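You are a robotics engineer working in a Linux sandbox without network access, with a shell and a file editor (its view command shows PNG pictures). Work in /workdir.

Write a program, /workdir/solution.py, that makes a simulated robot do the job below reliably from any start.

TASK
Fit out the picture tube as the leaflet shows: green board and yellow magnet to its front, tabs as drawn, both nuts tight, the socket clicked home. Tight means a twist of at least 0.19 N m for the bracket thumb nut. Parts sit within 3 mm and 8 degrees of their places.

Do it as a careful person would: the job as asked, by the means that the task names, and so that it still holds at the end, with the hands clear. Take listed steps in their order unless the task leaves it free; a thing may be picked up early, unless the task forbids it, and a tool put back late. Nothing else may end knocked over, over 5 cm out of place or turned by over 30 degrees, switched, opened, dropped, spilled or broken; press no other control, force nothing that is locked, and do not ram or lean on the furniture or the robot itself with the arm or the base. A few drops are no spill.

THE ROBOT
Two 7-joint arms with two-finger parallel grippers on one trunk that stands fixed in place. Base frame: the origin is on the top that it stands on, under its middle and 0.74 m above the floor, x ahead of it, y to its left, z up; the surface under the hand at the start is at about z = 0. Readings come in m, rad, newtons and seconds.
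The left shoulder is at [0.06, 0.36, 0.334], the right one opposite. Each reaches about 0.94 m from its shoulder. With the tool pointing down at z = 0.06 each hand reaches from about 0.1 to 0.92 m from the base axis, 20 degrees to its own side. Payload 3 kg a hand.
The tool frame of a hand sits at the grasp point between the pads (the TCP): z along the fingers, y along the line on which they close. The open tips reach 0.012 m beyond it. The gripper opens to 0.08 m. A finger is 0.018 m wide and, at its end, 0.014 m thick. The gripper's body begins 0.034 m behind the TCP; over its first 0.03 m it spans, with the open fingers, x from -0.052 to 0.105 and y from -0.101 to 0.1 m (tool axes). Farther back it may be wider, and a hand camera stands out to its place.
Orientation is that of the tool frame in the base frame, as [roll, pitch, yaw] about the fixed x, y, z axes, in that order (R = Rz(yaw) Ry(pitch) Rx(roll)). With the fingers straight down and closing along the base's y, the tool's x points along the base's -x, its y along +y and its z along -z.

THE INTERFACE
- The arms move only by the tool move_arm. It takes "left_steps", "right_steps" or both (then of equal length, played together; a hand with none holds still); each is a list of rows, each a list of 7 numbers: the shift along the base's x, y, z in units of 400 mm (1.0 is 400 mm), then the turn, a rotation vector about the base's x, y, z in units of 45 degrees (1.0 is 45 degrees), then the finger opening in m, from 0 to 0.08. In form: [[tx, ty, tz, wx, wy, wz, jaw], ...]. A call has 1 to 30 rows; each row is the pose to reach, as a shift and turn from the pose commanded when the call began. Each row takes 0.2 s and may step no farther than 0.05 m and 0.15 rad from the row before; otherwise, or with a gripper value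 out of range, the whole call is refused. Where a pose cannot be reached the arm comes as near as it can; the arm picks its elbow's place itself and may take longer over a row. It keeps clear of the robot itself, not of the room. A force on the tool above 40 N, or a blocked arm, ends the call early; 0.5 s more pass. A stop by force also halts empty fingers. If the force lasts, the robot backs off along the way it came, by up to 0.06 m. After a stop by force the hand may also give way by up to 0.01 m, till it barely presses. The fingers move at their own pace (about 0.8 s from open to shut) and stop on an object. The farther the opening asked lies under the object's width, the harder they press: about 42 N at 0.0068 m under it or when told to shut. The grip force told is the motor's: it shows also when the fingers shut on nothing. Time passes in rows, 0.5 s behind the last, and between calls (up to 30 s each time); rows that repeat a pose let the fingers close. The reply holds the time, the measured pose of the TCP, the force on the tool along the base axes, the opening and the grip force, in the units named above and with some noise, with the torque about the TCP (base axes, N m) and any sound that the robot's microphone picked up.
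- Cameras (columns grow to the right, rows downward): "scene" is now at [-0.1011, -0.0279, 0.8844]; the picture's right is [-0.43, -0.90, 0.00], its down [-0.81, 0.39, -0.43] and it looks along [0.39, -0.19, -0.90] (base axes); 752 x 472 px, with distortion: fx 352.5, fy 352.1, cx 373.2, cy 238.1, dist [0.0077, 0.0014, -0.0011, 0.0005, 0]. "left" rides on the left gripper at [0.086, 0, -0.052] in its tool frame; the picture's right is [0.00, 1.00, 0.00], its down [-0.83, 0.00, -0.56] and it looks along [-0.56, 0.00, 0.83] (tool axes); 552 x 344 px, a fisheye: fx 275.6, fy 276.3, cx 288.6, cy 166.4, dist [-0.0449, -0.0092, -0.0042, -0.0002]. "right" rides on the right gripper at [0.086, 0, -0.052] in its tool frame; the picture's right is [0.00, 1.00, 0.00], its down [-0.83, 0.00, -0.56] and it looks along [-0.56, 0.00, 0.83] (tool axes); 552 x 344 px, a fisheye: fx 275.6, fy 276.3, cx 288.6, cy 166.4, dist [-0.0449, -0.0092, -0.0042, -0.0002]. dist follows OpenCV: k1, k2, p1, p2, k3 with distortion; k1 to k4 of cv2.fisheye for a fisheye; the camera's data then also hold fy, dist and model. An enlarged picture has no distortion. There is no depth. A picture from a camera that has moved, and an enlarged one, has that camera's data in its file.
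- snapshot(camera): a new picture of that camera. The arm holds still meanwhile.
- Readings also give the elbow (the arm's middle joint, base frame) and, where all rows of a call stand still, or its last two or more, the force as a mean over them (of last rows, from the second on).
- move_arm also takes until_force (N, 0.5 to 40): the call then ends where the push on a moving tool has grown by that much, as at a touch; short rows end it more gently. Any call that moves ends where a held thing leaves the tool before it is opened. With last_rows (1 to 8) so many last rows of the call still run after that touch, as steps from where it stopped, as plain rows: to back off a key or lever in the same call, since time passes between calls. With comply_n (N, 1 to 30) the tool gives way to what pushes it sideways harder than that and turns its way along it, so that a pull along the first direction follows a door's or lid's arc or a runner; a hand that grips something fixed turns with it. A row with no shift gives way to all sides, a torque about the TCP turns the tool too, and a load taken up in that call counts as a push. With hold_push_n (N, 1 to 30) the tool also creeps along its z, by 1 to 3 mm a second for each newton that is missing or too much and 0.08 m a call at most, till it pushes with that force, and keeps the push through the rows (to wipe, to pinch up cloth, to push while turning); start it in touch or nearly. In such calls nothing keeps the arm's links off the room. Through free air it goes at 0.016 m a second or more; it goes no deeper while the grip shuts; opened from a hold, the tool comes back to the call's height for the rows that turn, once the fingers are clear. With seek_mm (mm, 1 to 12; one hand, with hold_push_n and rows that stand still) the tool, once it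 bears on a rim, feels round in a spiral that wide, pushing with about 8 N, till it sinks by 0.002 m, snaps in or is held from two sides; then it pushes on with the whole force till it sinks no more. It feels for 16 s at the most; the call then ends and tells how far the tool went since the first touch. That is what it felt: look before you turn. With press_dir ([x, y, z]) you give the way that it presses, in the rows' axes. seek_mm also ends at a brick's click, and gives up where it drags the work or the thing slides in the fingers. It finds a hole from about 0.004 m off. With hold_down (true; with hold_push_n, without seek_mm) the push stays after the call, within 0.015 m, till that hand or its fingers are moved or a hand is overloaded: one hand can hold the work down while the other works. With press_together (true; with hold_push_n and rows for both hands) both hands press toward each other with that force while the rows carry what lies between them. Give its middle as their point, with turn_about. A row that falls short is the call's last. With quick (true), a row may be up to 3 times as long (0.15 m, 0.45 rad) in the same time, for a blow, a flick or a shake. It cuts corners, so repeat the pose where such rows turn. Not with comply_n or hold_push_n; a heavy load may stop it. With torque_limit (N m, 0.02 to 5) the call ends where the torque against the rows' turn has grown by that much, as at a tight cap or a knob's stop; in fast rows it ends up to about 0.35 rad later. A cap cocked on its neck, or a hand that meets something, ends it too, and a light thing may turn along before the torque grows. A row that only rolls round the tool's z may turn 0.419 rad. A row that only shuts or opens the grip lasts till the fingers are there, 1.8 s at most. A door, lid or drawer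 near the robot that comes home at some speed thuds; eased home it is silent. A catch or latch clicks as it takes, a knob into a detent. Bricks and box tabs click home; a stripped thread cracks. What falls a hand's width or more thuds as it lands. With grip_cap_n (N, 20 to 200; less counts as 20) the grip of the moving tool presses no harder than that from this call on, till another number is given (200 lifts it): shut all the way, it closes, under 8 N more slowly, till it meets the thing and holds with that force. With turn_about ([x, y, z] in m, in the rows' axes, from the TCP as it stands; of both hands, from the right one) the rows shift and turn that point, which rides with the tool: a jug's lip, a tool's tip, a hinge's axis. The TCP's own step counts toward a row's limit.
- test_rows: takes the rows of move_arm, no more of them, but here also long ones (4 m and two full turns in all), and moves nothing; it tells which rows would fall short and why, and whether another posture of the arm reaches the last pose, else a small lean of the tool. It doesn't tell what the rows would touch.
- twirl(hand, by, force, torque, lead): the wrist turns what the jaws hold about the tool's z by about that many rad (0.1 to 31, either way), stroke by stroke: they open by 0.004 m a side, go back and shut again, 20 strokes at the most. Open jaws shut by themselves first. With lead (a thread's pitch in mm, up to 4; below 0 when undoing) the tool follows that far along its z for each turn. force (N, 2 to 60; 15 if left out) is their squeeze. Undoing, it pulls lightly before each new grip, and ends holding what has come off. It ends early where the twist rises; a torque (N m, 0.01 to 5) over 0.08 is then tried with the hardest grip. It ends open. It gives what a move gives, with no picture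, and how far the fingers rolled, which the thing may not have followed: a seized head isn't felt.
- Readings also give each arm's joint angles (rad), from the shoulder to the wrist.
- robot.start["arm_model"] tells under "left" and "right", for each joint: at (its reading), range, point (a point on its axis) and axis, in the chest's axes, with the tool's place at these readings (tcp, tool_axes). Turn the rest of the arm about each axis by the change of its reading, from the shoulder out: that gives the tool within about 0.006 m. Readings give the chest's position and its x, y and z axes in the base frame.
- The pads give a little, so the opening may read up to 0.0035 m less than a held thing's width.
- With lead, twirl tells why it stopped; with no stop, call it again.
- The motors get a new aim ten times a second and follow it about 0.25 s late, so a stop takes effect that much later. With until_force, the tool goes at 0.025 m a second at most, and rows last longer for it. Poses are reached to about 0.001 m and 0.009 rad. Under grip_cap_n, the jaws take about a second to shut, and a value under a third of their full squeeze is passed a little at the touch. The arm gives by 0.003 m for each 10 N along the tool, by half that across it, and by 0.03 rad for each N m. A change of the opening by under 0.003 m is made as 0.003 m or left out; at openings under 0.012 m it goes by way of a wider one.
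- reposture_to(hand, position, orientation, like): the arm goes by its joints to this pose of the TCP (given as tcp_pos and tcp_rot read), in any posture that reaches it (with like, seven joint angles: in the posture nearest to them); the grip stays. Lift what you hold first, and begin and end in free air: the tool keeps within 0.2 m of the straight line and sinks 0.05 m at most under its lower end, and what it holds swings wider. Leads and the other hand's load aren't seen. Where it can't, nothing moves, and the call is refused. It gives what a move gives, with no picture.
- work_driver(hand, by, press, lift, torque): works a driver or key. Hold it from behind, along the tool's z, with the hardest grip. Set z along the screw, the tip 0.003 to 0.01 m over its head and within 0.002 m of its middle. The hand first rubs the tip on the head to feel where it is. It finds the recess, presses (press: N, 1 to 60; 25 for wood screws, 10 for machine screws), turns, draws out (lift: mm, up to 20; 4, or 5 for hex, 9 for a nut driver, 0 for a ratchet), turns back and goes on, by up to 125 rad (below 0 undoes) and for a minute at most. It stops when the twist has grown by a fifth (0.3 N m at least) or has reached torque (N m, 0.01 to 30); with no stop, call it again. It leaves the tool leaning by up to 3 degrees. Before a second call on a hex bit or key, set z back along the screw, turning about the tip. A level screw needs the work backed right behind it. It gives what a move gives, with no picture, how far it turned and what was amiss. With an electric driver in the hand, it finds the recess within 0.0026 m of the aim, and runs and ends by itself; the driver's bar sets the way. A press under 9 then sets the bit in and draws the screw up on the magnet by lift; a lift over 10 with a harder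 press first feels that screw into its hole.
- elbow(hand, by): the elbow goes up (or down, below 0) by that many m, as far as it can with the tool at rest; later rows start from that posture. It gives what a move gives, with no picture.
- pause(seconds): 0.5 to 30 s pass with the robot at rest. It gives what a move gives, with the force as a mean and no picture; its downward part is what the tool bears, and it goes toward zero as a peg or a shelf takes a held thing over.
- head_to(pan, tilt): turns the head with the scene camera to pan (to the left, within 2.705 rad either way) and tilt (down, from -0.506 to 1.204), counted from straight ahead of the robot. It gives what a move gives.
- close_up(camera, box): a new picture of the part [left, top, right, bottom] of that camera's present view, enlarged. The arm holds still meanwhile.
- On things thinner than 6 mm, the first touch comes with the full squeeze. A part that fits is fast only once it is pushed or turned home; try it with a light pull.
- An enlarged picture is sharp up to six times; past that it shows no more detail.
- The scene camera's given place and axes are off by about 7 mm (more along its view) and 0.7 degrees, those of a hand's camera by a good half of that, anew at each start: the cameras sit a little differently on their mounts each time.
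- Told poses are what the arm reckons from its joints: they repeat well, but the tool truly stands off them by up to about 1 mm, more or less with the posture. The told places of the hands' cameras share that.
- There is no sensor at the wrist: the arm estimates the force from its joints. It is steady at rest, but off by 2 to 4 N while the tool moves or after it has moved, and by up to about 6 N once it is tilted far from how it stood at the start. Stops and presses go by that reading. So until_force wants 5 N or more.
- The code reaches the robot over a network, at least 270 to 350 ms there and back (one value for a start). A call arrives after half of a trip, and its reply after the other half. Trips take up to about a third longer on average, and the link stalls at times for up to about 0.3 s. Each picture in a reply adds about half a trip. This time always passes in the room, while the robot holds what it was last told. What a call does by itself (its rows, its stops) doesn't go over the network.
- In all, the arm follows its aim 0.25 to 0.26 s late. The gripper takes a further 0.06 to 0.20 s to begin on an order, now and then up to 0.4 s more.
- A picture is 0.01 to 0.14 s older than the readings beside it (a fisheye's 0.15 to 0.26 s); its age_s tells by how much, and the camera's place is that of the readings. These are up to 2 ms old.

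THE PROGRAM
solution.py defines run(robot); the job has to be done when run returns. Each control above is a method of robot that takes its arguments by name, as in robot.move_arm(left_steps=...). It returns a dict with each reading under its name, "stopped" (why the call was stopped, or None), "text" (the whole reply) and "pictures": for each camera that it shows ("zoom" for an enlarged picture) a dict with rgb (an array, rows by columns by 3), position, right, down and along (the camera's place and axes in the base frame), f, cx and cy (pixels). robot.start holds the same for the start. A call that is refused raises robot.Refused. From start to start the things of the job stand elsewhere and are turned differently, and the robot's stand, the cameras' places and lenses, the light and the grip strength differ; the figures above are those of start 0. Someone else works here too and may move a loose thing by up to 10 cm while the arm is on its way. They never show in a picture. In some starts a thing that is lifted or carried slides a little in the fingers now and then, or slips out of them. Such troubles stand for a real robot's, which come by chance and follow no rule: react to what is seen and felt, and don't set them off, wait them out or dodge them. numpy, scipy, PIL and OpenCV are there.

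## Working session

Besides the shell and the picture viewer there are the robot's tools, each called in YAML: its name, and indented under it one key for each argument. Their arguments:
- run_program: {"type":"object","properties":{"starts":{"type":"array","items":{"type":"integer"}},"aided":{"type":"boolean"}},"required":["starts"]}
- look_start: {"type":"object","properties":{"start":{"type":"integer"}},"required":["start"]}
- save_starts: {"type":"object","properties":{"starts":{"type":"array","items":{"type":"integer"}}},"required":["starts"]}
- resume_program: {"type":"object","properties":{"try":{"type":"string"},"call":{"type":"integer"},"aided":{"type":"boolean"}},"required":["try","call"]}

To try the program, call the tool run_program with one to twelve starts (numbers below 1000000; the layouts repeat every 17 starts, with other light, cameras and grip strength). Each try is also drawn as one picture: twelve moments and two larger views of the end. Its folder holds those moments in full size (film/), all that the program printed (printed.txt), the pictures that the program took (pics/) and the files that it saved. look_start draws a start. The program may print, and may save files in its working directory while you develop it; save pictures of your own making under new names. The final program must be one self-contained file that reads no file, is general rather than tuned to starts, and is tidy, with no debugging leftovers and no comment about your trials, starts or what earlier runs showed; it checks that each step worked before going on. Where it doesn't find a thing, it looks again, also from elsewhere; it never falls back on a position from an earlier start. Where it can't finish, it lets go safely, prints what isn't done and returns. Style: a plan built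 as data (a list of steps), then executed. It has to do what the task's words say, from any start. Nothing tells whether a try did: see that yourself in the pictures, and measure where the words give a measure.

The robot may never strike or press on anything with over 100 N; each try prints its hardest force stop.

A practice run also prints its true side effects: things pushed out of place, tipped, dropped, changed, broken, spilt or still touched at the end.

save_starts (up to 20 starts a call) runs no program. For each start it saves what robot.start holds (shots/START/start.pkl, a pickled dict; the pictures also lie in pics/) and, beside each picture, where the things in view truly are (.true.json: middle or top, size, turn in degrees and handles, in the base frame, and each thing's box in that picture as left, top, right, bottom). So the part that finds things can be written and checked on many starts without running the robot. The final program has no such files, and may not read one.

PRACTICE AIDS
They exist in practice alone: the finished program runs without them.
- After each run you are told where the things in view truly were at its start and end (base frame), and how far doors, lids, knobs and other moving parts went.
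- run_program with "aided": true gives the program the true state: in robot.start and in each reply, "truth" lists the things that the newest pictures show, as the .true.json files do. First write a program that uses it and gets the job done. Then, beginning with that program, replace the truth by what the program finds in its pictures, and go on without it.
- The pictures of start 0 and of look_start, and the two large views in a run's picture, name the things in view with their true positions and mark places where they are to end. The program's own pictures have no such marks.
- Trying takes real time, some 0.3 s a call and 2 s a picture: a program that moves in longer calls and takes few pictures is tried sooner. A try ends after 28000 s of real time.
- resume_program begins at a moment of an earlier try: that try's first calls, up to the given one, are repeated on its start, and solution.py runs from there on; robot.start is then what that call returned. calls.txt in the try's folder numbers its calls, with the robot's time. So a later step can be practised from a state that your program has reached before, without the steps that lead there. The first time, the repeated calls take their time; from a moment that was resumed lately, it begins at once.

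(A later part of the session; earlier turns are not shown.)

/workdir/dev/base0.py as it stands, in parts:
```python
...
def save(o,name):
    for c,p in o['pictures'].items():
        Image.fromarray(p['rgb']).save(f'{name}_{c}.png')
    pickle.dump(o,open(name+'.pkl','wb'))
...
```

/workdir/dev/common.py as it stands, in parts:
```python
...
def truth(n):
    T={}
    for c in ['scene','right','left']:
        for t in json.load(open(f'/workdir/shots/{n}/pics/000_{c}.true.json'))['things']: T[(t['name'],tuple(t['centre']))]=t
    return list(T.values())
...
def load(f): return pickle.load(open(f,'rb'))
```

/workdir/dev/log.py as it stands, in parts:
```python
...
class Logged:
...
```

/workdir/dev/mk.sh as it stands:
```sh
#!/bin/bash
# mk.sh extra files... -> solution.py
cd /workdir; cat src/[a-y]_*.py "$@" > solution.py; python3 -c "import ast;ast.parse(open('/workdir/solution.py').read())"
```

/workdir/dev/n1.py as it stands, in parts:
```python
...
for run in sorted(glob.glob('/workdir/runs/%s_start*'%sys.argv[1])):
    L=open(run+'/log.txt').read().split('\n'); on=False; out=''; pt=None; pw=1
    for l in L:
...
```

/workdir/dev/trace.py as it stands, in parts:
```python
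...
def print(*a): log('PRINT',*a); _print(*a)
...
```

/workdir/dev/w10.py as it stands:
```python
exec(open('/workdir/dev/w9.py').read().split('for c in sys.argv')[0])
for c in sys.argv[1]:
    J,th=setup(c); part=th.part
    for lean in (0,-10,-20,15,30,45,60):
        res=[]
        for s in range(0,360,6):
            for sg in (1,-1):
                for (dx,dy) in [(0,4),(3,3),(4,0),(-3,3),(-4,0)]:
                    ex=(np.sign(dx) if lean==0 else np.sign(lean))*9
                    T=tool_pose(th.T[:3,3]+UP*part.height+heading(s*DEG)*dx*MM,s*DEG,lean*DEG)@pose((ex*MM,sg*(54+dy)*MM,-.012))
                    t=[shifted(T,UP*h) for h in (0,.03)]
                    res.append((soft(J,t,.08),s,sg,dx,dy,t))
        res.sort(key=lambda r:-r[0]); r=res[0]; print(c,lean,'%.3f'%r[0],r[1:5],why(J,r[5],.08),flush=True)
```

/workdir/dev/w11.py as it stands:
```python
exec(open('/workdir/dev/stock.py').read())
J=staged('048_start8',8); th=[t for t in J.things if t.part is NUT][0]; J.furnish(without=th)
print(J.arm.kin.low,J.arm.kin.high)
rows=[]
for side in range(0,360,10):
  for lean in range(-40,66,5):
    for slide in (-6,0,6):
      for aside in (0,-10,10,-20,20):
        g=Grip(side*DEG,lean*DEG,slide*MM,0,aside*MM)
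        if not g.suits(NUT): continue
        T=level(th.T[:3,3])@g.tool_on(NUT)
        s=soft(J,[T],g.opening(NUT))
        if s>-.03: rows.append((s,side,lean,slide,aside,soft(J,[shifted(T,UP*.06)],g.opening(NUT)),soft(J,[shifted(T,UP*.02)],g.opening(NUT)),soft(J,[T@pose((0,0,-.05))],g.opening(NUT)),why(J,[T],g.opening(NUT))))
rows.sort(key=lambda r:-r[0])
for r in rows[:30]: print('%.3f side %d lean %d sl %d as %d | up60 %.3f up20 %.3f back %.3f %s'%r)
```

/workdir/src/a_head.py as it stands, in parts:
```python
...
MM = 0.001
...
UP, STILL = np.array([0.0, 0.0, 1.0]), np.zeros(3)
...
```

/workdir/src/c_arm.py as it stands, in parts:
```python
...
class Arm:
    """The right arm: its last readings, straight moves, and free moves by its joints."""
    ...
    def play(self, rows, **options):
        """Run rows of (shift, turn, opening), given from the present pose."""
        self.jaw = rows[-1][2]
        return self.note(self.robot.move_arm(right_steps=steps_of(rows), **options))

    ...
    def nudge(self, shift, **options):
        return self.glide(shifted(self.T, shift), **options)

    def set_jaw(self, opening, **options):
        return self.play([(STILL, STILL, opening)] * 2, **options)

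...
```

```bash
cd /workdir; sed -i 's/if s>-.03/if s>-.24/' dev/w11.py; OMP_NUM_THREADS=1 python3 dev/w11.py | cut -c1-200 & cat dev/w9.py;  OMP_NUM_THREADS=1 python3 dev/w10.py A; wait
```

```text
exec(open('/workdir/dev/stock.py').read())
CASES={'A':(8,'nut',(.153,-.422),None),'B':(6,'nut',(.3,-.6),(.148,-.437))}
def setup(c):
    n,name,near,to=CASES[c]
    J,th=upto(n,name,near)
    if to: th.T=level((*to,0))
    return J,th
for c in sys.argv[1]:
    J,th=setup(c); part=th.part; print(c,'tube',J.tube[:2,3],'nut',th.T[:2,3],[ (t.part.name[:8],t.T[:2,3].round(2).tolist()) for t in J.things if np.linalg.norm(t.T[:2,3]-th.T[:2,3])<.15])
    for mode in ('base','rise','roll'):
        def tools(x):
            g=Grip(x[0]*DEG,x[1]*DEG,x[2]*MM,0,x[3]*MM); T=th.T@g.tool_on(part)
            T=shifted(T,UP*x[4]*MM); T=pose(T[:3,3],heading(azimuth_of(T[:3,0]))*x[5]*DEG)@pose(-T[:3,3])@T
            return g,[shifted(T,UP*h) for h in (0,.03,.06)]
        def f(x):
            g,t=tools(x); ov=part.height-g.height_on(part)+g.pad_drop()-x[4]*MM
            return soft(J,t,g.opening(part)) if g.suits(part) and ov>.0045 and x[4]>=0 else -9
        res=sorted([(f(x),x) for x in [(s,l,sl,a,r,0) for s in range(0,360,15) for l in (-20,0,20,35,45,55) for sl in (-6,6) for a in (0,-12,12,-25,25) for r in ((0,) if mode=='base' else (4,))]],reverse=True)
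        seen=[]
        for sc,x in res:
            if len(seen)<2 and all(abs(wrap((x[0]-y[0])*DEG))>.8 for y in seen):
                seen.append(x); x=np.array(x,float); rng=np.random.default_rng(0)
                for k in range(250):
                    y=x+rng.normal(0,1,6)*(4,3,1,3,1*(mode!='base'),2*(mode=='roll'))*(1 if k<120 else .4); y[2]=np.clip(y[2],-6,6); y[5]=np.clip(y[5],-10,10); v=f(y)
                    if v>sc: sc,x=v,y
                g,t=tools(x); print(' ',mode,'%.3f'%sc,np.round(x),'az %.0f'%(azimuth_of(t[0][:3,0])/DEG),why(J,t,g.opening(part)),flush=True)
A 0 -0.008 (336, 1, 3, 3) own 21 |  | r60 o38 m0.09; r60 o32 m0.06
A -10 -0.072 (336, 1, 3, 3) own 15 |  | r60 o40 m0.15; r60 o35 m0.12
A -20 0.042 (342, 1, 4, 0) own 26 |  | r46 o40 m0.22; r60 o40 m0.18
A 15 -0.090 (168, -1, -3, 3) own 14 |  | r39 o36 m0.19; r60 o27 m0.14
A 30 -0.009 (180, -1, 0, 4) own 21 | Block@[ 0.26 -0.35] 1.8 | r17 o53 m0.11; r31 o48 m0.06
A 45 -0.006 (144, -1, -3, 3) own 21 | Block@[ 0.26 -0.35] 3.9; Block@[ 0.26 -0.35] 3.2; Pillar@[ 0.26 -0.42] 7.7 | r25 o31 m0.14; r60 o23 m0.01
A 60 0.018 (138, -1, 4, 0) own 39 | Relief@[ 0.38 -0.3 ] 7.2; Block@[ 0.26 -0.35] 3.3; Block@[ 0.26 -0.35] 4.0 | r9 o40 m0.03; r24 o40 m0.13
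[-2.862 -1.728 -2.862  0.105 -2.862 -0.576 -3.648] [2.862 1.728 2.862 3.037 2.862 3.124 2.077]
-0.043 side 90 lean 55 sl -6 as 0 | up60 -0.043 up20 -0.043 back -0.151 own 18 |  | r1 o40 m0.10
-0.071 side 90 lean 45 sl -6 as 20 | up60 -0.071 up20 -0.071 back 0.168 own 16 | Block@[ 0.31 -0.47] 3.3; Block@[ 0.26 -0.35] -1.3; Block@[ 0.26 -0.35] 3.6; Pillar@[ 0.26 -0.42] 3.7 | r36 o41 m0.13
-0.075 side 90 lean 50 sl -6 as 0 | up60 -0.075 up20 -0.075 back -0.003 own 15 | Pillar@[ 0.26 -0.42] 7.0 | r18 o39 m0.17
-0.079 side 350 lean -20 sl 6 as 20 | up60 -0.050 up20 -0.076 back -0.211 own 17 | Block@[ 0.31 -0.47] 5.8; Block@[ 0.26 -0.35] -1.6; Block@[ 0.26 -0.35] 3.9; Pillar@[ 0.26 -0.35] 5.4; Pillar@[ 0.26 -
-0.084 side 0 lean -20 sl 6 as 20 | up60 -0.082 up20 -0.084 back -0.063 own 17 | Block@[ 0.31 -0.47] 5.8; Pillar@[ 0.26 -0.42] 5.6; Pillar@[ 0.26 -0.35] 5.1; Block@[ 0.24 -0.35] 4.5; Block@[ 0.26 -0.3
-0.087 side 90 lean 55 sl -6 as -10 | up60 -0.087 up20 -0.087 back -0.157 own 14 |  | r1 o33 m0.09
-0.090 side 110 lean 55 sl -6 as -20 | up60 -0.090 up20 -0.090 back -0.165 own 19 | Block@[ 0.26 -0.35] -2.1 | r1 o31 m0.04
-0.091 side 350 lean -15 sl 6 as 20 | up60 -0.091 up20 -0.091 back -0.029 own 14 | Block@[ 0.26 -0.35] 1.5; Block@[ 0.26 -0.35] 7.1; Pillar@[ 0.26 -0.35] 5.5; Block@[ 0.24 -0.35] 4.4; Block@[ 0.26 -0.
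-0.092 side 100 lean 55 sl -6 as -20 | up60 -0.036 up20 -0.079 back -0.155 own 14 | Block@[ 0.26 -0.35] 1.4 | r1 o28 m0.03
-0.095 side 90 lean 50 sl -6 as 20 | up60 -0.037 up20 -0.037 back -0.007 own 19 | Block@[ 0.31 -0.47] -1.1; Block@[ 0.26 -0.35] -2.3 | r17 o41 m0.19
-0.095 side 90 lean 45 sl -6 as 10 | up60 -0.095 up20 -0.095 back 0.172 own 13 | Block@[ 0.31 -0.47] 4.2; Block@[ 0.26 -0.35] -1.3; Block@[ 0.26 -0.35] 3.6; Pillar@[ 0.26 -0.42] 3.2 | r36 o41 m0.12
-0.096 side 90 lean 50 sl -6 as 10 | up60 -0.061 up20 -0.061 back -0.006 own 16 | Block@[ 0.31 -0.47] 2.7; Block@[ 0.26 -0.35] -2.3 | r17 o41 m0.18
-0.096 side 90 lean 55 sl -6 as 10 | up60 -0.029 up20 -0.029 back -0.156 own 19 | Block@[ 0.31 -0.47] 2.7; Block@[ 0.26 -0.35] -2.3 | r1 o41 m0.12
-0.096 side 90 lean 55 sl -6 as 20 | up60 -0.006 up20 -0.006 back -0.157 own 21 | Block@[ 0.31 -0.47] -1.4; Block@[ 0.26 -0.35] -2.3 | r1 o41 m0.14
-0.096 side 90 lean 55 sl 0 as 10 | up60 -0.094 up20 -0.094 back -0.126 own 13 | Block@[ 0.31 -0.47] 2.8; Block@[ 0.26 -0.35] -2.3 | r6 o41 m0.21
-0.096 side 90 lean 55 sl 0 as 20 | up60 -0.070 up20 -0.070 back -0.127 own 16 | Block@[ 0.31 -0.47] -1.4; Block@[ 0.26 -0.35] -2.3; Block@[ 0.26 -0.35] 3.3 | r6 o41 m0.23
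-0.102 side 110 lean 55 sl 0 as -20 | up60 -0.091 up20 -0.102 back -0.138 own 13 | Block@[ 0.26 -0.35] -2.6 | r3 o26 m0.05
-0.106 side 0 lean -15 sl 6 as 20 | up60 -0.106 up20 -0.106 back -0.082 own 12 | Pillar@[ 0.26 -0.42] 5.6; Block@[ 0.26 -0.35] -0.9; Pillar@[ 0.26 -0.42] -1.9 | r9 o40 m0.12
-0.106 side 350 lean -20 sl 0 as 20 | up60 -0.106 up20 -0.106 back -0.099 own 12 | Block@[ 0.31 -0.47] 6.3; Block@[ 0.26 -0.35] 3.8; Block@[ 0.26 -0.35] 7.0; Pillar@[ 0.26 -0.35] 4.5; Block@[ 0.24 -0.
-0.107 side 0 lean -25 sl 0 as 20 | up60 -0.080 up20 -0.080 back -0.069 own 15 | Block@[ 0.31 -0.47] -2.8; Block@[ 0.26 -0.35] 1.9; Pillar@[ 0.26 -0.42] 5.8; Pillar@[ 0.26 -0.35] 0.2; Block@[ 0.24 -0.
-0.108 side 90 lean 40 sl -6 as 20 | up60 -1.000 up20 -0.108 back 0.111 own 12 | Block@[ 0.31 -0.47] 7.5; Block@[ 0.26 -0.35] -0.4; Pillar@[ 0.26 -0.42] 7.2; Block@[ 0.26 -0.35] -0.6; Pillar@[ 0.26 -0
-0.109 side 90 lean 55 sl 0 as 0 | up60 -0.109 up20 -0.109 back -0.122 own 12 |  | r7 o38 m0.19
-0.118 side 90 lean 45 sl -6 as 0 | up60 -0.110 up20 -0.117 back 0.162 own 11 | Block@[ 0.26 -0.35] 3.6; Pillar@[ 0.26 -0.42] 2.8 | r36 o36 m0.11
-0.120 side 350 lean -20 sl 6 as 10 | up60 -0.101 up20 -0.120 back -0.204 own 13 | Block@[ 0.31 -0.47] 5.8; Block@[ 0.26 -0.35] -1.6; Block@[ 0.26 -0.35] 2.1; Pillar@[ 0.26 -0.35] 3.9; Pillar@[ 0.26 -
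-0.121 side 340 lean -20 sl 0 as 20 | up60 -0.121 up20 -0.121 back -0.207 own 11 | Block@[ 0.26 -0.35] -1.6; Block@[ 0.26 -0.35] -1.9; Pillar@[ 0.26 -0.35] 6.1; Pillar@[ 0.26 -0.35] -1.0; Block@[ 0.24
-0.122 side 350 lean -25 sl -6 as 20 | up60 -0.122 up20 -0.122 back -0.210 own 11 | Block@[ 0.31 -0.47] 7.6; Block@[ 0.26 -0.35] 6.5; Block@[ 0.26 -0.35] 7.9; Pillar@[ 0.26 -0.35] -1.6; Block@[ 0.24 -
-0.125 side 0 lean -20 sl 0 as 20 | up60 -0.125 up20 -0.125 back -0.082 own 11 | Block@[ 0.31 -0.47] 5.8; Pillar@[ 0.26 -0.42] 5.6; Block@[ 0.24 -0.35] 7.3; Block@[ 0.26 -0.35] -0.9; Pillar@[ 0.26 -0.
-0.128 side 0 lean -30 sl -6 as 20 | up60 -0.102 up20 -0.102 back -0.079 own 13 | Block@[ 0.31 -0.47] -1.6; Block@[ 0.26 -0.35] -2.9; Pillar@[ 0.26 -0.35] -1.6; Block@[ 0.24 -0.35] -2.1; Block@[ 0.26 
-0.132 side 350 lean -10 sl 6 as 20 | up60 -0.132 up20 -0.132 back -0.050 own 10 | Block@[ 0.26 -0.35] 5.6 | r24 o40 m0.15
-0.133 side 90 lean 40 sl -6 as 10 | up60 -1.000 up20 -0.133 back 0.100 own 10 | Block@[ 0.31 -0.47] 7.9; Block@[ 0.26 -0.35] -0.4; Pillar@[ 0.26 -0.42] 6.7; Block@[ 0.26 -0.35] -0.6; Pillar@[ 0.26 -0
```

View /workdir/runs/048_start25/film/11_499s.png

```text
The path /workdir/runs/048_start25/film/11_499s.png does not exist. Please provide a valid path.
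```

```bash
cd /workdir; ls runs/048_start25/film runs/048_start25; cp runs/048_start25/film.png pics/a.png; cat shots/8/pics/000_scene.true.json | python3 -c "
import json,sys
for t in json.load(sys.stdin)['things']: print(t['name'],t['centre'],t.get('size'),t['yaw'])"
```

```text
runs/048_start25:
calls.txt
film
film.png
log.txt
meta.pkl
pics
printed.txt
solution.py
state_2.pkl
state_3.pkl
state_4.pkl
state_5.pkl
state_6.pkl
state_7.pkl
state_8.pkl
stock1.pkl

runs/048_start25/film:
00_0s.png
01_16s.png
02_39s.png
03_77s.png
04_123s.png
05_148s.png
06_174s.png
07_206s.png
08_244s.png
09_302s.png
10_354s.png
11_410s.png
rubber cushion ring [0.338, -0.161, 0.004] [0.042, 0.042, 0.008] -13.0
deflection yoke [0.072, -0.215, 0.016] [0.054, 0.055, 0.032] -34.0
yoke bracket [0.312, -0.474, 0.017] [0.156, 0.038, 0.005] -1.0
red centring ring [0.228, -0.206, 0.004] [0.034, 0.048, 0.008] -96.0
blue centring ring [0.422, -0.282, 0.004] [0.034, 0.048, 0.008] 166.0
focus magnet [0.098, -0.059, 0.007] [0.045, 0.045, 0.014] -147.0
ion trap [0.253, -0.066, 0.005] [0.029, 0.04, 0.01] -100.0
bracket thumb nut [0.153, -0.421, 0.007] [0.026, 0.026, 0.014] 22.0
bracket thumb nut [0.19, -0.543, 0.007] [0.026, 0.026, 0.014] -175.0
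neck socket [0.427, -0.525, 0.009] [0.026, 0.026, 0.018] -84.0
picture tube [0.257, -0.35, 0.086] [0.16, 0.116, 0.172] -90.0
turret leaflet [0.564, 0.28, 0.133] [0.42, 0.193, 0.265] -90.0
detent star [0.32, 0.06, 0.006] [0.043, 0.043, 0.012] -90.0
picture tube leaflet [0.584, -0.304, 0.133] [0.42, 0.193, 0.265] -96.0
bracket rest [0.312, -0.474, 0.007] [0.044, 0.09, 0.014] -91.0
retaining plate [0.31, 0.145, 0.007] [0.06, 0.06, 0.014] -90.0
```

View /workdir/pics/a.png

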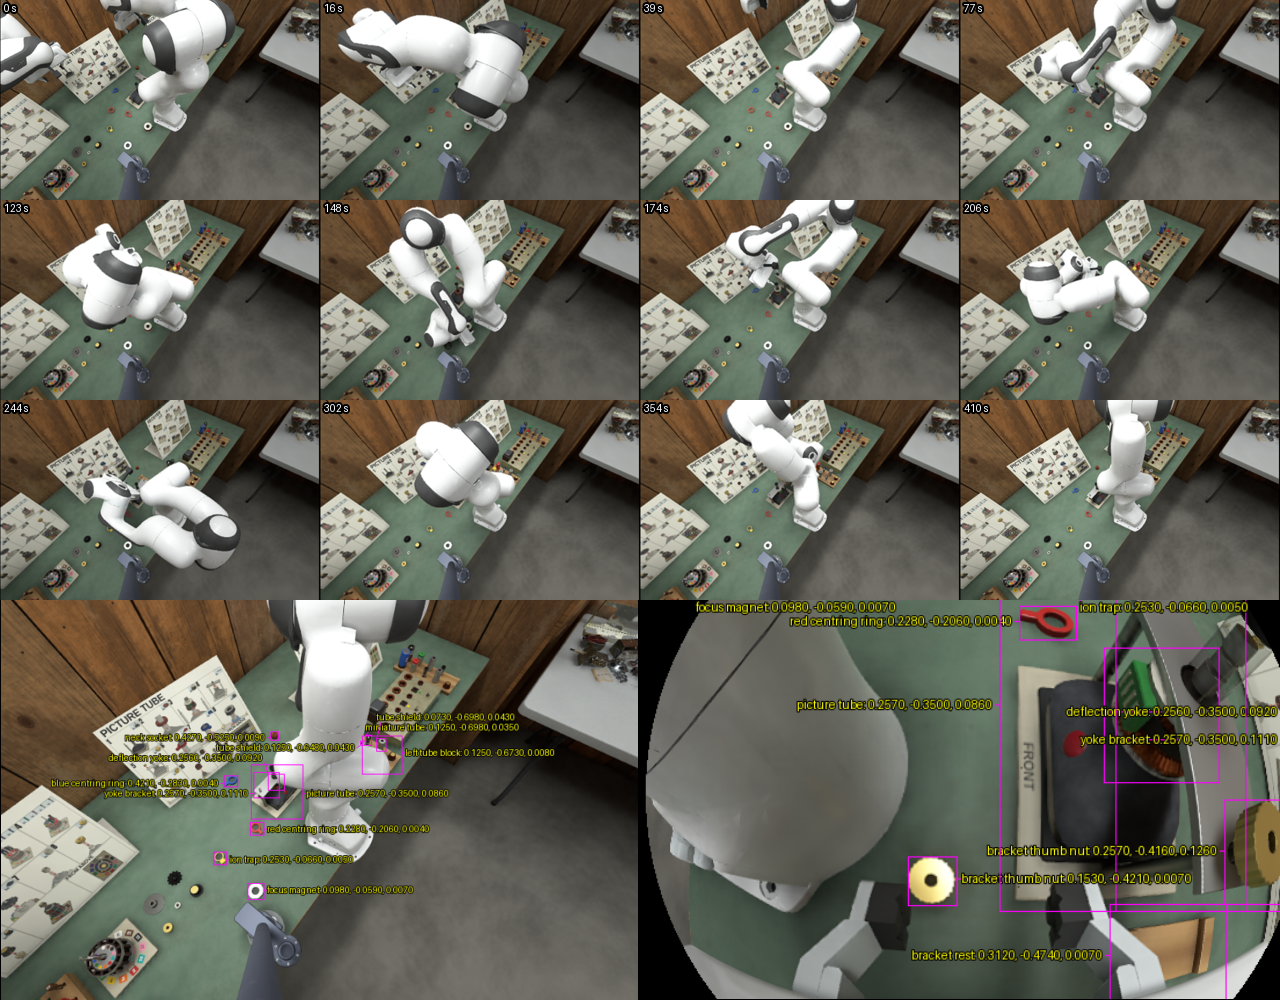

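```bash
cd /workdir; for r in runs/04[2-8]_start*; do grep -H -B3 -A1 "left the tool\|isn't in the hand" $r/log.txt 2>/dev/null| grep -v "close_up\|snapshot" | sed 's/ q=\[.*\]//; s/runs\///; s/\/log.txt//' | cut -c1-200; done | head -90
```

```text
042_start2-     sightings rubber cushion ring ['0.83 (459.7 -179.9 -0.7) az 0.0 tilt 0.0']
042_start2-   #62 move_a t=142 (2.3) p=[0.4593, -0.1781, 0.0355] w=0.0583 g=0 F=[1.0, -2.5, 0.9] Tz=-0.17 
042_start2-   #63 move_a t=145 (2.1) p=[0.4595, -0.1773, 0.0164] w=0.0583 g=0 F=[0.3, -1.8, 2.2] Tz=0.02 
042_start2:   #64 move_a t=146 (1.6) p=[0.4596, -0.1775, 0.0165] w=0.0350 g=18 F=[0.3, -1.5, 1.8] Tz=-0.03 stopped in row 2 (right hand): the held thing left the tool; the commanded pose is now the me
042_start2-   #65 move_a t=148 (1.9) p=[0.4596, -0.1775, 0.0164] w=0.0425 g=0 F=[0.4, -1.4, 1.8] Tz=-0.03 
042_start6-     sightings rubber cushion ring ['0.78 (420.3 -80.7 1.4) az 0.0 tilt 0.0']
042_start6-   #62 move_a t=148 (1.6) p=[0.4189, -0.08, 0.0357] w=0.0581 g=0 F=[-4.0, 1.7, -0.8] Tz=0.2 
042_start6-   #63 move_a t=151 (2.6) p=[0.4189, -0.079, 0.016] w=0.0581 g=0 F=[-3.9, 0.7, -1.1] Tz=0.41 
042_start6:   #64 move_a t=152 (2.4) p=[0.419, -0.079, 0.016] w=0.0374 g=2 F=[-3.9, 0.7, -1.1] Tz=0.42 stopped in row 2 (right hand): the held thing left the tool; the commanded pose is now the measur
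042_start6-   #65 move_a t=154 (2.1) p=[0.4189, -0.079, 0.0159] w=0.0452 g=0 F=[-3.9, 0.7, -1.1] Tz=0.42 
042_start6:   #66 move_a t=155 (2.6) p=[0.4188, -0.0789, 0.0161] w=0.0390 g=1 F=[-3.6, 0.7, -1.1] Tz=0.4 stopped in row 2 (right hand): the held thing left the tool; the commanded pose is now the meas
042_start6-   #67 move_a t=157 (3.3) p=[0.4188, -0.0789, 0.0161] w=0.0476 g=0 F=[-3.7, 0.6, -1.2] Tz=0.4 
042_start6:   #68 move_a t=158 (2.4) p=[0.4187, -0.0789, 0.0161] w=0.0351 g=19 F=[-3.8, 0.5, -1.0] Tz=0.41 stopped in row 2 (right hand): the held thing left the tool; the commanded pose is now the me
042_start6-   #69 move_a t=159 (1.7) p=[0.4186, -0.0789, 0.016] w=0.0425 g=0 F=[-3.7, 0.7, -1.1] Tz=0.41 
042_start7-     sightings rubber cushion ring ['0.79 (170.1 -179.8 -0.6) az 0.0 tilt 0.0', '0.75 (170.0 -179.8 -0.3) az 0.0 tilt 0.0']
042_start7-   #45 move_a t=122 (1.6) p=[0.1715, -0.1782, 0.0355] w=0.0580 g=0 F=[0.5, -0.7, -0.8] Tz=0.03 
042_start7-   #46 move_a t=124 (2.3) p=[0.1706, -0.1784, 0.0166] w=0.0580 g=0 F=[1.0, -0.1, -0.3] Tz=-0.17 
042_start7:   #47 move_a t=127 (5.0) p=[0.1708, -0.1785, 0.0169] w=0.0393 g=3 F=[0.8, -0.1, -1.5] Tz=-0.33 stopped in row 2 (right hand): the held thing left the tool; the commanded pose is now the me
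042_start7-   #48 move_a t=128 (2.2) p=[0.1708, -0.1785, 0.0168] w=0.0476 g=0 F=[0.8, -0.1, -1.5] Tz=-0.33 
--
042_start7-   #120 move_a t=282 (1.9) p=[0.1976, -0.5536, 0.0427] w=0.0417 g=0 F=[0.2, 0.6, -0.3] Tz=0.0 
042_start7-   #121 move_a t=285 (3.3) p=[0.1974, -0.5529, 0.0158] w=0.0417 g=0 F=[0.9, 0.3, -0.9] Tz=0.11 
042_start7-   #122 move_a t=287 (1.6) p=[0.1973, -0.5529, 0.0157] w=0.0000 g=26 F=[0.8, 0.3, -1.0] Tz=0.11 
042_start7:PRINT fit the bracket thumb nut: the bracket thumb nut isn't in the hand
042_start7-back_off
042_start9-   #145 move_a t=302 (2.6) p=[0.2037, -0.5519, 0.0154] w=0.0247 g=31 F=[-0.2, 0.9, 0.0] Tz=0.33 
042_start9-   #146 move_a t=303 (2.7) p=[0.2041, -0.5516, 0.0757] w=0.0247 g=31 F=[-0.7, -1.1, -1.9] Tz=-0.15 
042_start9-  cpu 1 s
042_start9:   #147 repost t=306 (4.6) p=[0.2989, -0.5727, 0.078] w=0.0000 g=25 F=[-1.1, -0.3, -1.8] Tz=-0.09 stopped (right hand): the held thing left the tool; the commanded pose is now the measured 
042_start9-   #148 repost t=307 (1.7) p=[0.2039, -0.5513, 0.0756] w=0.0000 g=24 F=[-1.8, -1.0, -0.3] Tz=0.05 
042_start9:PRINT fit the bracket thumb nut: stopped (right hand): the held thing left the tool; the commanded pose is now the measured one
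042_start9-back_off
048_start1-     sightings rubber cushion ring ['0.79 (96.7 -20.9 -0.4) az 0.0 tilt 0.0', '0.36 (95.7 -19.9 -0.1) az 0.0 tilt 0.0']
048_start1-   #53 move_a t=120 (1.1) p=[0.0992, -0.0194, 0.0361] w=0.0580 g=0 F=[-1.2, -0.9, 1.7] Tz=-0.11 
048_start1-   #54 move_a t=122 (1.7) p=[0.098, -0.0196, 0.0159] w=0.0580 g=0 F=[0.4, -0.3, 1.6] Tz=-0.17 
048_start1:   #55 move_a t=123 (1.6) p=[0.098, -0.0197, 0.0158] w=0.0356 g=16 F=[0.1, 0.0, 0.8] Tz=-0.15 stopped in row 2 (right hand): the held thing left the tool; the commanded pose is now the meas
048_start1-   #56 move_a t=125 (1.1) p=[0.0981, -0.0197, 0.0157] w=0.0439 g=0 F=[0.0, -0.1, 0.8] Tz=-0.11 
048_start1:   #57 move_a t=126 (2.3) p=[0.0981, -0.0198, 0.0156] w=0.0357 g=17 F=[-0.1, -0.2, 1.0] Tz=-0.06 stopped in row 2 (right hand): the held thing left the tool; the commanded pose is now the m
048_start1-   #58 move_a t=127 (1.3) p=[0.0981, -0.0198, 0.0156] w=0.0439 g=0 F=[0.0, -0.2, 0.8] Tz=-0.06 
048_start1:   #59 move_a t=129 (1.3) p=[0.0982, -0.0199, 0.0154] w=0.0357 g=16 F=[-0.1, -0.3, 0.8] Tz=-0.09 stopped in row 2 (right hand): the held thing left the tool; the commanded pose is now the m
048_start1-   #60 move_a t=130 (1.1) p=[0.0982, -0.0199, 0.0154] w=0.0432 g=0 F=[0.0, -0.4, 0.9] Tz=-0.09 
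048_start1:   #61 move_a t=132 (1.6) p=[0.0981, -0.0198, 0.0156] w=0.0357 g=16 F=[-0.5, -0.2, 0.6] Tz=-0.05 stopped in row 2 (right hand): the held thing left the tool; the commanded pose is now the m
048_start1-   #62 move_a t=133 (2.1) p=[0.0981, -0.0198, 0.0155] w=0.0439 g=0 F=[-0.5, -0.2, 0.7] Tz=-0.06 
048_start1:   #63 move_a t=134 (1.6) p=[0.0982, -0.0198, 0.0154] w=0.0357 g=16 F=[-0.8, 0.2, 1.0] Tz=-0.06 stopped in row 2 (right hand): the held thing left the tool; the commanded pose is now the me
048_start1:PRINT fit the rubber cushion ring: the rubber cushion ring isn't in the hand
048_start1-back_off
--
048_start1-     sightings rubber cushion ring ['0.79 (96.2 -20.6 -0.4) az 0.0 tilt 0.0', '0.34 (95.3 -19.7 0.3) az 0.0 tilt 0.0']
048_start1-   #114 move_a t=234 (0.9) p=[0.0979, -0.0198, 0.0362] w=0.0580 g=0 F=[-0.1, -0.7, 0.9] Tz=0.0 
048_start1-   #115 move_a t=236 (1.7) p=[0.0981, -0.0193, 0.0157] w=0.0580 g=0 F=[-0.7, -0.3, 1.2] Tz=-0.07 
048_start1:   #116 move_a t=238 (1.6) p=[0.0981, -0.0194, 0.0156] w=0.0357 g=17 F=[-0.8, -0.4, 1.0] Tz=-0.08 stopped in row 2 (right hand): the held thing left the tool; the commanded pose is now the 
048_start1-   #117 move_a t=239 (1.2) p=[0.0981, -0.0194, 0.0156] w=0.0433 g=0 F=[-0.8, -0.4, 1.0] Tz=-0.1 
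048_start1:   #118 move_a t=241 (1.8) p=[0.0981, -0.0194, 0.0156] w=0.0376 g=1 F=[-0.8, -0.4, 1.1] Tz=-0.08 stopped in row 2 (right hand): the held thing left the tool; the commanded pose is now the m
048_start1-   #119 move_a t=242 (1.2) p=[0.0981, -0.0194, 0.0155] w=0.0452 g=0 F=[-0.8, -0.4, 1.1] Tz=-0.09 
048_start1:   #120 move_a t=244 (1.5) p=[0.0981, -0.0194, 0.0155] w=0.0357 g=16 F=[-0.7, -0.2, 0.9] Tz=-0.09 stopped in row 2 (right hand): the held thing left the tool; the commanded pose is now the 
048_start1-   #121 move_a t=245 (1.1) p=[0.0981, -0.0194, 0.0155] w=0.0432 g=0 F=[-0.8, -0.2, 1.0] Tz=-0.08 
048_start1:   #122 move_a t=246 (2.6) p=[0.0981, -0.0194, 0.0155] w=0.0360 g=16 F=[-0.8, -0.2, 0.9] Tz=-0.08 stopped in row 2 (right hand): the held thing left the tool; the commanded pose is now the 
048_start1-   #123 move_a t=248 (1.2) p=[0.0981, -0.0194, 0.0154] w=0.0441 g=0 F=[-0.8, -0.2, 1.0] Tz=-0.1 
048_start1:   #124 move_a t=249 (1.8) p=[0.0982, -0.0194, 0.0154] w=0.0357 g=17 F=[-0.8, -0.2, 0.8] Tz=-0.08 stopped in row 2 (right hand): the held thing left the tool; the commanded pose is now the 
048_start1:PRINT fit the rubber cushion ring: the rubber cushion ring isn't in the hand
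048_start1-back_off
--
048_start1-     sightings rubber cushion ring ['0.79 (95.7 -20.3 -0.5) az 0.0 tilt 0.0']
048_start1-   #173 move_a t=346 (1.1) p=[0.0978, -0.0192, 0.0349] w=0.0580 g=0 F=[-0.2, -0.4, 1.5] Tz=-0.15 
048_start1-   #174 move_a t=348 (1.6) p=[0.0977, -0.0189, 0.0164] w=0.0580 g=0 F=[0.4, -1.0, 0.9] Tz=-0.18 
048_start1:   #175 move_a t=350 (1.7) p=[0.0977, -0.0189, 0.0163] w=0.0357 g=16 F=[0.7, -0.9, 1.5] Tz=-0.17 stopped in row 2 (right hand): the held thing left the tool; the commanded pose is now the m
048_start1-   #176 move_a t=351 (1.2) p=[0.0977, -0.0189, 0.0163] w=0.0433 g=0 F=[0.4, -0.7, 1.0] Tz=-0.17 
048_start1:   #177 move_a t=352 (1.6) p=[0.0977, -0.0189, 0.0162] w=0.0357 g=16 F=[0.4, -0.5, 1.2] Tz=-0.19 stopped in row 2 (right hand): the held thing left the tool; the commanded pose is now the m
048_start1-   #178 move_a t=354 (1.9) p=[0.0977, -0.0189, 0.0161] w=0.0441 g=0 F=[0.5, -0.7, 1.0] Tz=-0.18 
048_start1:   #179 move_a t=355 (1.6) p=[0.0977, -0.0189, 0.0162] w=0.0357 g=17 F=[0.4, -0.7, 0.8] Tz=-0.2 stopped in row 2 (right hand): the held thing left the tool; the commanded pose is now the me
048_start1-   #180 move_a t=356 (1.1) p=[0.0977, -0.019, 0.0161] w=0.0438 g=0 F=[0.4, -0.7, 0.9] Tz=-0.18 
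048_start13-   #108 repost t=227 (2.5) p=[-0.2549, -0.7156, 0.2163] w=0.0377 g=31 F=[-0.2, 0.8, 0.1] Tz=-0.03 
048_start13-   #109 repost t=228 (2.4) p=[-0.2493, -0.7602, 0.2379] w=0.0377 g=31 F=[-1.3, 1.5, -0.7] Tz=0.02 
048_start13-   #110 repost t=231 (3.4) p=[-0.18, -0.7404, 0.2809] w=0.0377 g=31 F=[-2.2, 1.0, 0.2] Tz=0.1 
048_start13:   #111 repost t=234 (5.2) p=[0.1633, -0.5588, 0.2189] w=0.0000 g=21 F=[-0.1, -0.4, 0.1] Tz=0.07 stopped (right hand): the held thing left the tool; the commanded pose is now the measured 
048_start13-   #112 repost t=237 (2.5) p=[-0.1801, -0.7402, 0.2804] w=0.0000 g=22 F=[-1.3, 1.0, -0.3] Tz=0.2 
048_start13:PRINT fit the yoke bracket: stopped (right hand): the held thing left the tool; the commanded pose is now the measured one
048_start13-back_off
048_start15-     sightings rubber cushion ring ['0.83 (294.3 -230.2 -0.3) az 0.0 tilt 0.0', '0.17 (297.1 -230.6 0.3) az 0.0 tilt 0.0']
048_start15-   #46 move_a t=112 (1.0) p=[0.2955, -0.2289, 0.0366] w=0.0580 g=0 F=[2.7, -0.9, 0.3] Tz=-0.32 
048_start15-   #47 move_a t=114 (1.6) p=[0.2957, -0.2289, 0.0158] w=0.0580 g=0 F=[3.6, -1.7, -1.0] Tz=-0.4 
048_start15:   #48 move_a t=115 (2.7) p=[0.2957, -0.2291, 0.0159] w=0.0348 g=20 F=[3.1, -2.1, -0.8] Tz=-0.37 stopped in row 2 (right hand): the held thing left the tool; the commanded pose is now the 
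048_start15-   #49 move_a t=116 (1.3) p=[0.2958, -0.2291, 0.0158] w=0.0424 g=0 F=[3.3, -2.2, -0.9] Tz=-0.38 
048_start15:   #50 move_a t=118 (1.6) p=[0.2958, -0.2291, 0.0158] w=0.0388 g=5 F=[3.4, -1.8, -0.6] Tz=-0.37 stopped in row 2 (right hand): the held thing left the tool; the commanded pose is now the m
048_start15-   #51 move_a t=119 (1.4) p=[0.2958, -0.2291, 0.0158] w=0.0467 g=0 F=[3.2, -2.1, -0.5] Tz=-0.39 
048_start15:   #52 move_a t=121 (1.4) p=[0.2958, -0.2291, 0.0158] w=0.0350 g=20 F=[3.6, -2.2, -1.0] Tz=-0.4 stopped in row 2 (right hand): the held thing left the tool; the commanded pose is now the m
048_start15-   #53 move_a t=122 (2.6) p=[0.2958, -0.229, 0.0158] w=0.0433 g=0 F=[3.2, -1.9, -0.5] Tz=-0.36 
048_start6-     sightings rubber cushion ring ['0.82 (421.2 -81.0 1.5) az 0.0 tilt 0.0']
048_start6-   #61 move_a t=145 (1.4) p=[0.4193, -0.0794, 0.0356] w=0.0581 g=0 F=[-4.0, 0.6, -0.2] Tz=0.26 
048_start6-   #62 move_a t=148 (1.5) p=[0.4198, -0.0796, 0.0168] w=0.0581 g=0 F=[-3.6, 1.9, 0.4] Tz=0.35 
```

```bash
cd /workdir; for r in runs/04[28]_start* runs/03[3-9]_start*; do [ -f $r/log.txt ] && python3 - $r <<'E'
import sys,re
L=open(sys.argv[1]+'/log.txt').read().split('\n'); out=[]; on=False
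for l in L:
    if l.startswith('pick rubber'): on=True; out.append('|')
    elif l.startswith(('fit deflection','release','back_off')): on=False
    elif on and 'w=' in l:
        w,g=re.search(r'w=(\S+) g=(\S+)',l).groups(); s='%.1f/%s%s'%(float(w)*1000,g,'!' if 'left the' in l else '')
        if float(w)<.042 and (not out or out[-1]!=s): out.append(s)
if out: print(sys.argv[1][5:],' '.join(out)[:250])
E
done
```

```text
042_start0 | 39.6/2 39.6/3 39.6/2 39.6/3 40.5/6
042_start1 | 39.9/4 40.0/4 40.0/5 40.0/4 41.3/11
042_start11 | 40.3/3 41.1/7
042_start12 | 40.3/4 40.9/9
042_start14 | 40.3/4 40.3/3 41.4/8
042_start16 | 40.1/4 41.2/10
042_start2 | 40.3/4 40.3/3 40.3/4 | 35.0/18! 39.4/2 39.4/3 40.3/6
042_start3 | 39.6/3 39.6/2 39.6/3 39.6/2 39.6/3 40.4/5
042_start5 | 40.3/3 | 40.3/4 40.3/5 40.3/4 41.6/8
042_start6 | 40.2/3 40.2/4 | 37.4/2! 39.0/1! 35.1/19! 39.8/3 39.8/4 40.6/6
042_start7 | 39.3/3! 39.4/3 39.4/4 39.4/3 40.5/6
042_start9 | 40.0/3 40.0/4 40.0/3 41.0/10
048_start0 | 39.6/2 39.6/3 40.7/7
048_start1 | 35.6/16! 35.7/17! 35.7/16! | 35.7/17! 37.6/1! 35.7/16! 36.0/16! 35.7/17! | 35.7/16! 35.7/17! 39.6/2 39.6/3 40.6/4
048_start10 | 40.1/3 40.1/4 40.1/3 40.1/4 40.1/3 41.0/9
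048_start11 | 40.5/3 41.4/7
048_start12 | 40.3/4 40.3/3 41.3/9
048_start13 | 40.1/4 40.1/3 40.1/4 40.1/3 40.1/4 41.4/7
048_start15 | 34.8/20! 38.8/5! 35.0/20! 39.9/2 39.5/3 39.5/4 39.5/3 39.5/2 40.5/8
048_start25 | 39.3/6 39.3/5 41.0/12
048_start4 | 40.2/4 40.5/4 40.2/4 40.5/4 40.2/3 40.2/4 41.4/9
048_start6 | 40.2/4 40.2/5 40.2/4 | 35.1/19! 39.8/3 40.2/3 40.2/5
048_start8 | 40.0/3 40.0/4 40.0/3 40.0/4 41.1/9
048_start9 | 40.0/3 40.0/4 40.0/3 40.0/4 40.0/3 40.7/8
034_start1 | 40.0/4 40.2/4 40.0/4 41.3/8
034_start10 | 39.6/4! 39.6/4 39.6/5 41.0/5
034_start13 | 40.1/3! 40.3/3 40.3/4 40.1/4 40.1/3 40.1/4 40.1/3 40.3/3 40.3/4 40.1/3 41.4/7 41.4/8 41.4/7
034_start15 | 38.8/5 38.8/4 38.8/5 40.5/4
034_start16 | | 38.9/5 38.9/4 38.9/5 38.9/4 39.8/35
034_start4 | 36.3/18! | 39.0/7! 39.6/0 | 40.2/3! 40.5/3 40.5/4 40.5/3 41.7/7Traceback (most recent call last):
  File "<stdin>", line 7, in <module>
AttributeError: 'NoneType' object has no attribute 'groups'
Traceback (most recent call last):
  File "<stdin>", line 7, in <module>
AttributeError: 'NoneType' object has no attribute 'groups'
Traceback (most recent call last):
  File "<stdin>", line 7, in <module>
AttributeError: 'NoneType' object has no attribute 'groups'
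```

```bash
cd /workdir; cat > dev/x1.py <<'E'

def run(robot):
    R=Logged(robot); st=R.start=dict(robot.start); st['arm_model']=_AM
    A=Arm(R); A.jaw=.058
    def tr():
        o=R.close_up(camera='right',box=[180.,120.,400.,340.]); t=R.truth.get('rubber cushion ring'); print('   truth',t and (t['centre'],t.get('size')))
    def st(s): print(s,'w %.1f g %.1f'%(A.width*1000,A.squeeze),(A.stopped or '')[:50])
    A.set_jaw(.039); st('39'); A.set_jaw(.039); st('39 again'); A.nudge(UP*.02); st('lift'); tr(); A.nudge(-UP*.02); st('down')
    A.set_jaw(.058); A.set_jaw(.034); st('34'); A.set_jaw(.034); st('34'); A.nudge(UP*.02); st('lift'); tr(); A.set_jaw(.039); st('39 in air'); A.set_jaw(.039); st('39 in air'); tr(); A.nudge(-UP*.02); st('down')
    for op in (.040,.0405,.041,.038,.040,.0405,.041,.038):
        A.set_jaw(.058); A.set_jaw(op); st('%.1f'%(op*1000))
    for k in range(3):
        A.set_jaw(.058); A.play([(STILL,STILL,j) for j in (.052,.046,.043,.040,.040)]); st('ramp')
    for k in range(3):
        A.set_jaw(.058); A.play([(UP*MM*(1-t),STILL,.039) for t in (0,.2,.4,.6,.8,1,1)]); st('moving')
E
python3 - <<'E'
import pickle
open('/workdir/dev/am.py','w').write('\n_AM=%r\n'%pickle.load(open('/workdir/shots/1/start.pkl','rb'))['arm_model'])
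E
dev/mk.sh dev/log.py dev/am.py dev/x1.py; sed -n 52,56p runs/048_start1/calls.txt
```

```text
52 118.2 s test_rows
53 119.5 s move_arm
54 121.7 s move_arm
55 123.4 s move_arm
56 124.7 s move_arm
```

resume_program:
  try: "048_start1"
  call: 54
  aided: true

```text
start 1: the program ran to its end; ended at 189 s after 42 calls; force stops 1, the hardest at 40 N; side effects: pt cushion is still touched; picture: runs/049_start1/film.png
truly, at the start (base frame, m): rubber cushion ring middle [0.097, -0.021, 0.004], turned -6.0 degrees; deflection yoke middle [0.066, -0.154, 0.016], turned -62.0 degrees; yoke bracket middle [0.271, -0.389, 0.017], turned -8.0 degrees; red centring ring middle [0.344, -0.07, 0.004], turned 168.0 degrees; blue centring ring middle [0.155, -0.15, 0.004], turned -177.0 degrees; focus magnet middle [0.214, -0.097, 0.007], turned -96.0 degrees; ion trap middle [0.288, 0.028, 0.005], turned -23.0 degrees; bracket thumb nut middle [0.179, -0.461, 0.007], turned -74.0 degrees; bracket thumb nut middle [0.286, -0.461, 0.007], turned -102.0 degrees; neck socket middle [0.378, -0.471, 0.009], turned -89.0 degrees; bracket rest middle [0.271, -0.389, 0.007], turned -98.0 degrees; picture tube middle [0.257, -0.25, 0.086], turned -90.0 degrees; tall glass tube middle [0.229, -0.548, 0.053], turned -90.0 degrees; picture tube leaflet middle [0.55, -0.211, 0.133], turned -101.0 degrees; yellow coil can middle [0.177, -0.548, 0.037], turned -90.0 degrees; black metal tube middle [0.229, -0.598, 0.036], turned -90.0 degrees
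truly, at the end (base frame, m): rubber cushion ring middle [0.097, -0.021, 0.004], turned -5.0 degrees; deflection yoke middle [0.066, -0.154, 0.016], turned -62.0 degrees; yoke bracket middle [0.271, -0.389, 0.017], turned -8.0 degrees; red centring ring middle [0.344, -0.07, 0.004], turned 168.0 degrees; blue centring ring middle [0.155, -0.15, 0.004], turned -177.0 degrees; focus magnet middle [0.214, -0.097, 0.007], turned -96.0 degrees; ion trap middle [0.288, 0.028, 0.005], turned -23.0 degrees; bracket thumb nut middle [0.179, -0.461, 0.007], turned -74.0 degrees; bracket thumb nut middle [0.286, -0.461, 0.007], turned -102.0 degrees; neck socket middle [0.378, -0.471, 0.009], turned -89.0 degrees; channel knob middle [0.24, 0.145, 0.01], turned -90.0 degrees; nylon collar middle [0.25, 0.205, 0.005], turned -90.0 degrees; picture tube middle [0.257, -0.25, 0.086], turned -90.0 degrees; detent star middle [0.32, 0.16, 0.006], turned -90.0 degrees; turret thumb nut middle [0.225, 0.26, 0.007], turned -90.0 degrees; retaining plate middle [0.31, 0.245, 0.007], turned -90.0 degrees
39 w 35.6 g 15.8 stopped in row 2 (right hand): the held thing left
39 again w 38.4 g 1.6 
lift w 35.7 g 15.9 
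   truth ([0.096, -0.021, 0.005], [0.042, 0.042, 0.008])
down w 39.1 g 0.2 stopped in row 1 (right hand): the force on the to
34 w 34.1 g 0.1 
34 w 34.1 g 0.1 
lift w 34.1 g 0.1 
   truth ([0.096, -0.021, 0.004], [0.042, 0.042, 0.008])
39 in air w 39.1 g 0.1 
39 in air w 39.1 g 0.0 
   truth ([0.096, -0.021, 0.004], [0.042, 0.042, 0.008])
down w 39.1 g 0.0 
40.0 w 40.0 g 0.0 
40.5 w 40.0 g 0.0 
41.0 w 41.1 g 0.1 
38.0 w 38.1 g 0.2 
40.0 w 40.6 g 0.1 
40.5 w 40.6 g 0.9 
41.0 w 40.6 g 0.1 
38.0 w 39.0 g 3.5 
ramp w 40.3 g 1.2 
ramp w 39.0 g 3.2 
ramp w 40.3 g 0.3 
moving w 39.4 g 0.0 
moving w 39.4 g 0.2 
moving w 39.4 g 0.2
```

```bash
cd /workdir; head -22 runs/049_start1/log.txt | cut -c1-260; grep -A8 "^pick rubber" runs/048_start1/log.txt | head -12 | cut -c1-200; python3 - <<'E'
from PIL import Image; import glob
F=sorted(glob.glob('/workdir/runs/049_start1/pics/*zoom*.png')); print(F)
W=Image.new('RGB',(1500,500))
for k,f in enumerate(F[-3:]): W.paste(Image.open(f).resize((500,500)),(500*k,0))
W.save('/workdir/pics/a.png')
E
```

```text
   #1 move_a t=123 (2.0) p=[0.0978, -0.0197, 0.0157] w=0.0356 g=16 F=[0.1, 0.0, 0.8] Tz=-0.15 stopped in row 2 (right hand): the held thing left the tool; the commanded pose is now the measured one
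   #2 move_a t=125 (2.4) p=[0.0979, -0.0197, 0.0157] w=0.0384 g=2 F=[0.0, -0.1, 0.8] Tz=-0.12 
   #3 move_a t=127 (2.9) p=[0.0975, -0.0197, 0.0359] w=0.0357 g=16 F=[-0.8, -0.2, 0.8] Tz=-0.24 
   #4 close_up 
   #5 move_a t=128 (1.4) p=[0.0977, -0.0201, 0.023] w=0.0391 g=0 F=[-0.8, 0.5, 2.5] Tz=-0.13 stopped in row 1 (right hand): the force on the tool passed its limit at 40 N (the readings are from after the
   #6 move_a t=130 (1.4) p=[0.0977, -0.0202, 0.023] w=0.0581 g=0 F=[-1.2, -0.3, 1.4] Tz=-0.12 
   #7 move_a t=131 (1.2) p=[0.0977, -0.0201, 0.023] w=0.0341 g=0 F=[-1.5, -0.1, 2.1] Tz=-0.17 
   #8 move_a t=132 (1.2) p=[0.0977, -0.0201, 0.023] w=0.0341 g=0 F=[-1.5, -0.1, 2.1] Tz=-0.15 
   #9 move_a t=134 (1.8) p=[0.0977, -0.0201, 0.0427] w=0.0341 g=0 F=[-0.5, -0.7, 0.9] Tz=-0.26 
   #10 close_up 
   #11 move_a t=135 (1.1) p=[0.0976, -0.02, 0.0424] w=0.0391 g=0 F=[-0.8, -0.4, 0.9] Tz=-0.22 
   #12 move_a t=137 (0.9) p=[0.0976, -0.02, 0.0424] w=0.0391 g=0 F=[-0.8, -0.4, 0.9] Tz=-0.23 
   #13 close_up 
   #14 move_a t=138 (1.0) p=[0.0978, -0.0198, 0.0232] w=0.0391 g=0 F=[-0.9, -1.1, 2.2] Tz=-0.32 
   #15 move_a t=140 (1.3) p=[0.0978, -0.0198, 0.0231] w=0.0581 g=0 F=[-0.5, -0.4, 0.9] Tz=-0.33 
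   #16 move_a t=141 (2.3) p=[0.0978, -0.0198, 0.0231] w=0.0400 g=0 F=[-0.5, -0.3, 0.9] Tz=-0.34 
   #17 move_a t=142 (1.5) p=[0.0978, -0.0198, 0.0231] w=0.0581 g=0 F=[-0.5, -0.3, 0.8] Tz=-0.31 
   #18 move_a t=144 (1.7) p=[0.0978, -0.0198, 0.0231] w=0.0400 g=0 F=[-0.5, -0.4, 0.9] Tz=-0.33 
   #19 move_a t=146 (1.6) p=[0.0978, -0.0198, 0.0231] w=0.0581 g=0 F=[-0.4, -0.3, 0.8] Tz=-0.33 
   #20 move_a t=147 (1.5) p=[0.0978, -0.0198, 0.0231] w=0.0411 g=0 F=[-0.5, -0.4, 0.9] Tz=-0.31 
   #21 move_a t=149 (2.1) p=[0.0978, -0.0198, 0.0231] w=0.0581 g=0 F=[-0.5, -0.4, 0.8] Tz=-0.34 
   #22 move_a t=150 (1.3) p=[0.0978, -0.0197, 0.0232] w=0.0381 g=0 F=[-0.4, -0.2, 1.2] Tz=-0.31 
pick rubber cushion ring(96.1 -21.9 0.0) az 0.0 tilt 0.0 score 0.064 side 0 lean 45 slide 0.000
   #48 move_a t=113 (1.1) p=[0.2521, -0.2051, 0.2219] w=0.0580 g=0 F=[-1.2, -1.1, 0.9] Tz=0.24 
   #49 repost t=116 (2.0) p=[0.2104, -0.0199, 0.1721] w=0.0580 g=0 F=[-0.6, -1.3, 1.0] Tz=-0.2 q=[-0.49, 0.83, 1.54, 2.44, -0.56, 1.28, 0.66] 
   #50 repost t=117 (1.3) p=[0.0973, -0.0208, 0.0753] w=0.0580 g=0 F=[-0.1, -0.2, 0.8] Tz=-0.18 q=[-0.07, 0.98, 1.19, 2.43, -0.53, 1.17, 1.01] 
look_at rubber cushion ring(96.1 -21.9 0.0) az 0.0 tilt 0.0
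   #51 close_up 
     sightings rubber cushion ring ['0.79 (96.7 -20.9 -0.4) az 0.0 tilt 0.0', '0.36 (95.7 -19.9 -0.1) az 0.0 tilt 0.0']
   #53 move_a t=120 (1.1) p=[0.0992, -0.0194, 0.0361] w=0.0580 g=0 F=[-1.2, -0.9, 1.7] Tz=-0.11 
   #54 move_a t=122 (1.7) p=[0.098, -0.0196, 0.0159] w=0.0580 g=0 F=[0.4, -0.3, 1.6] Tz=-0.17 
--
pick rubber cushion ring(96.3 -21.3 0.0) az 0.0 tilt 0.0 score 0.065 side 0 lean 45 slide 0.000
   #107 move_a t=223 (1.1) p=[0.2201, -0.8901, 0.3498] w=0.0580 g=0 F=[0.0, -1.3, 2.2] Tz=-0.25 
['/workdir/runs/049_start1/pics/072_zoom.png', '/workdir/runs/049_start1/pics/079_zoom.png', '/workdir/runs/049_start1/pics/082_zoom.png']
```

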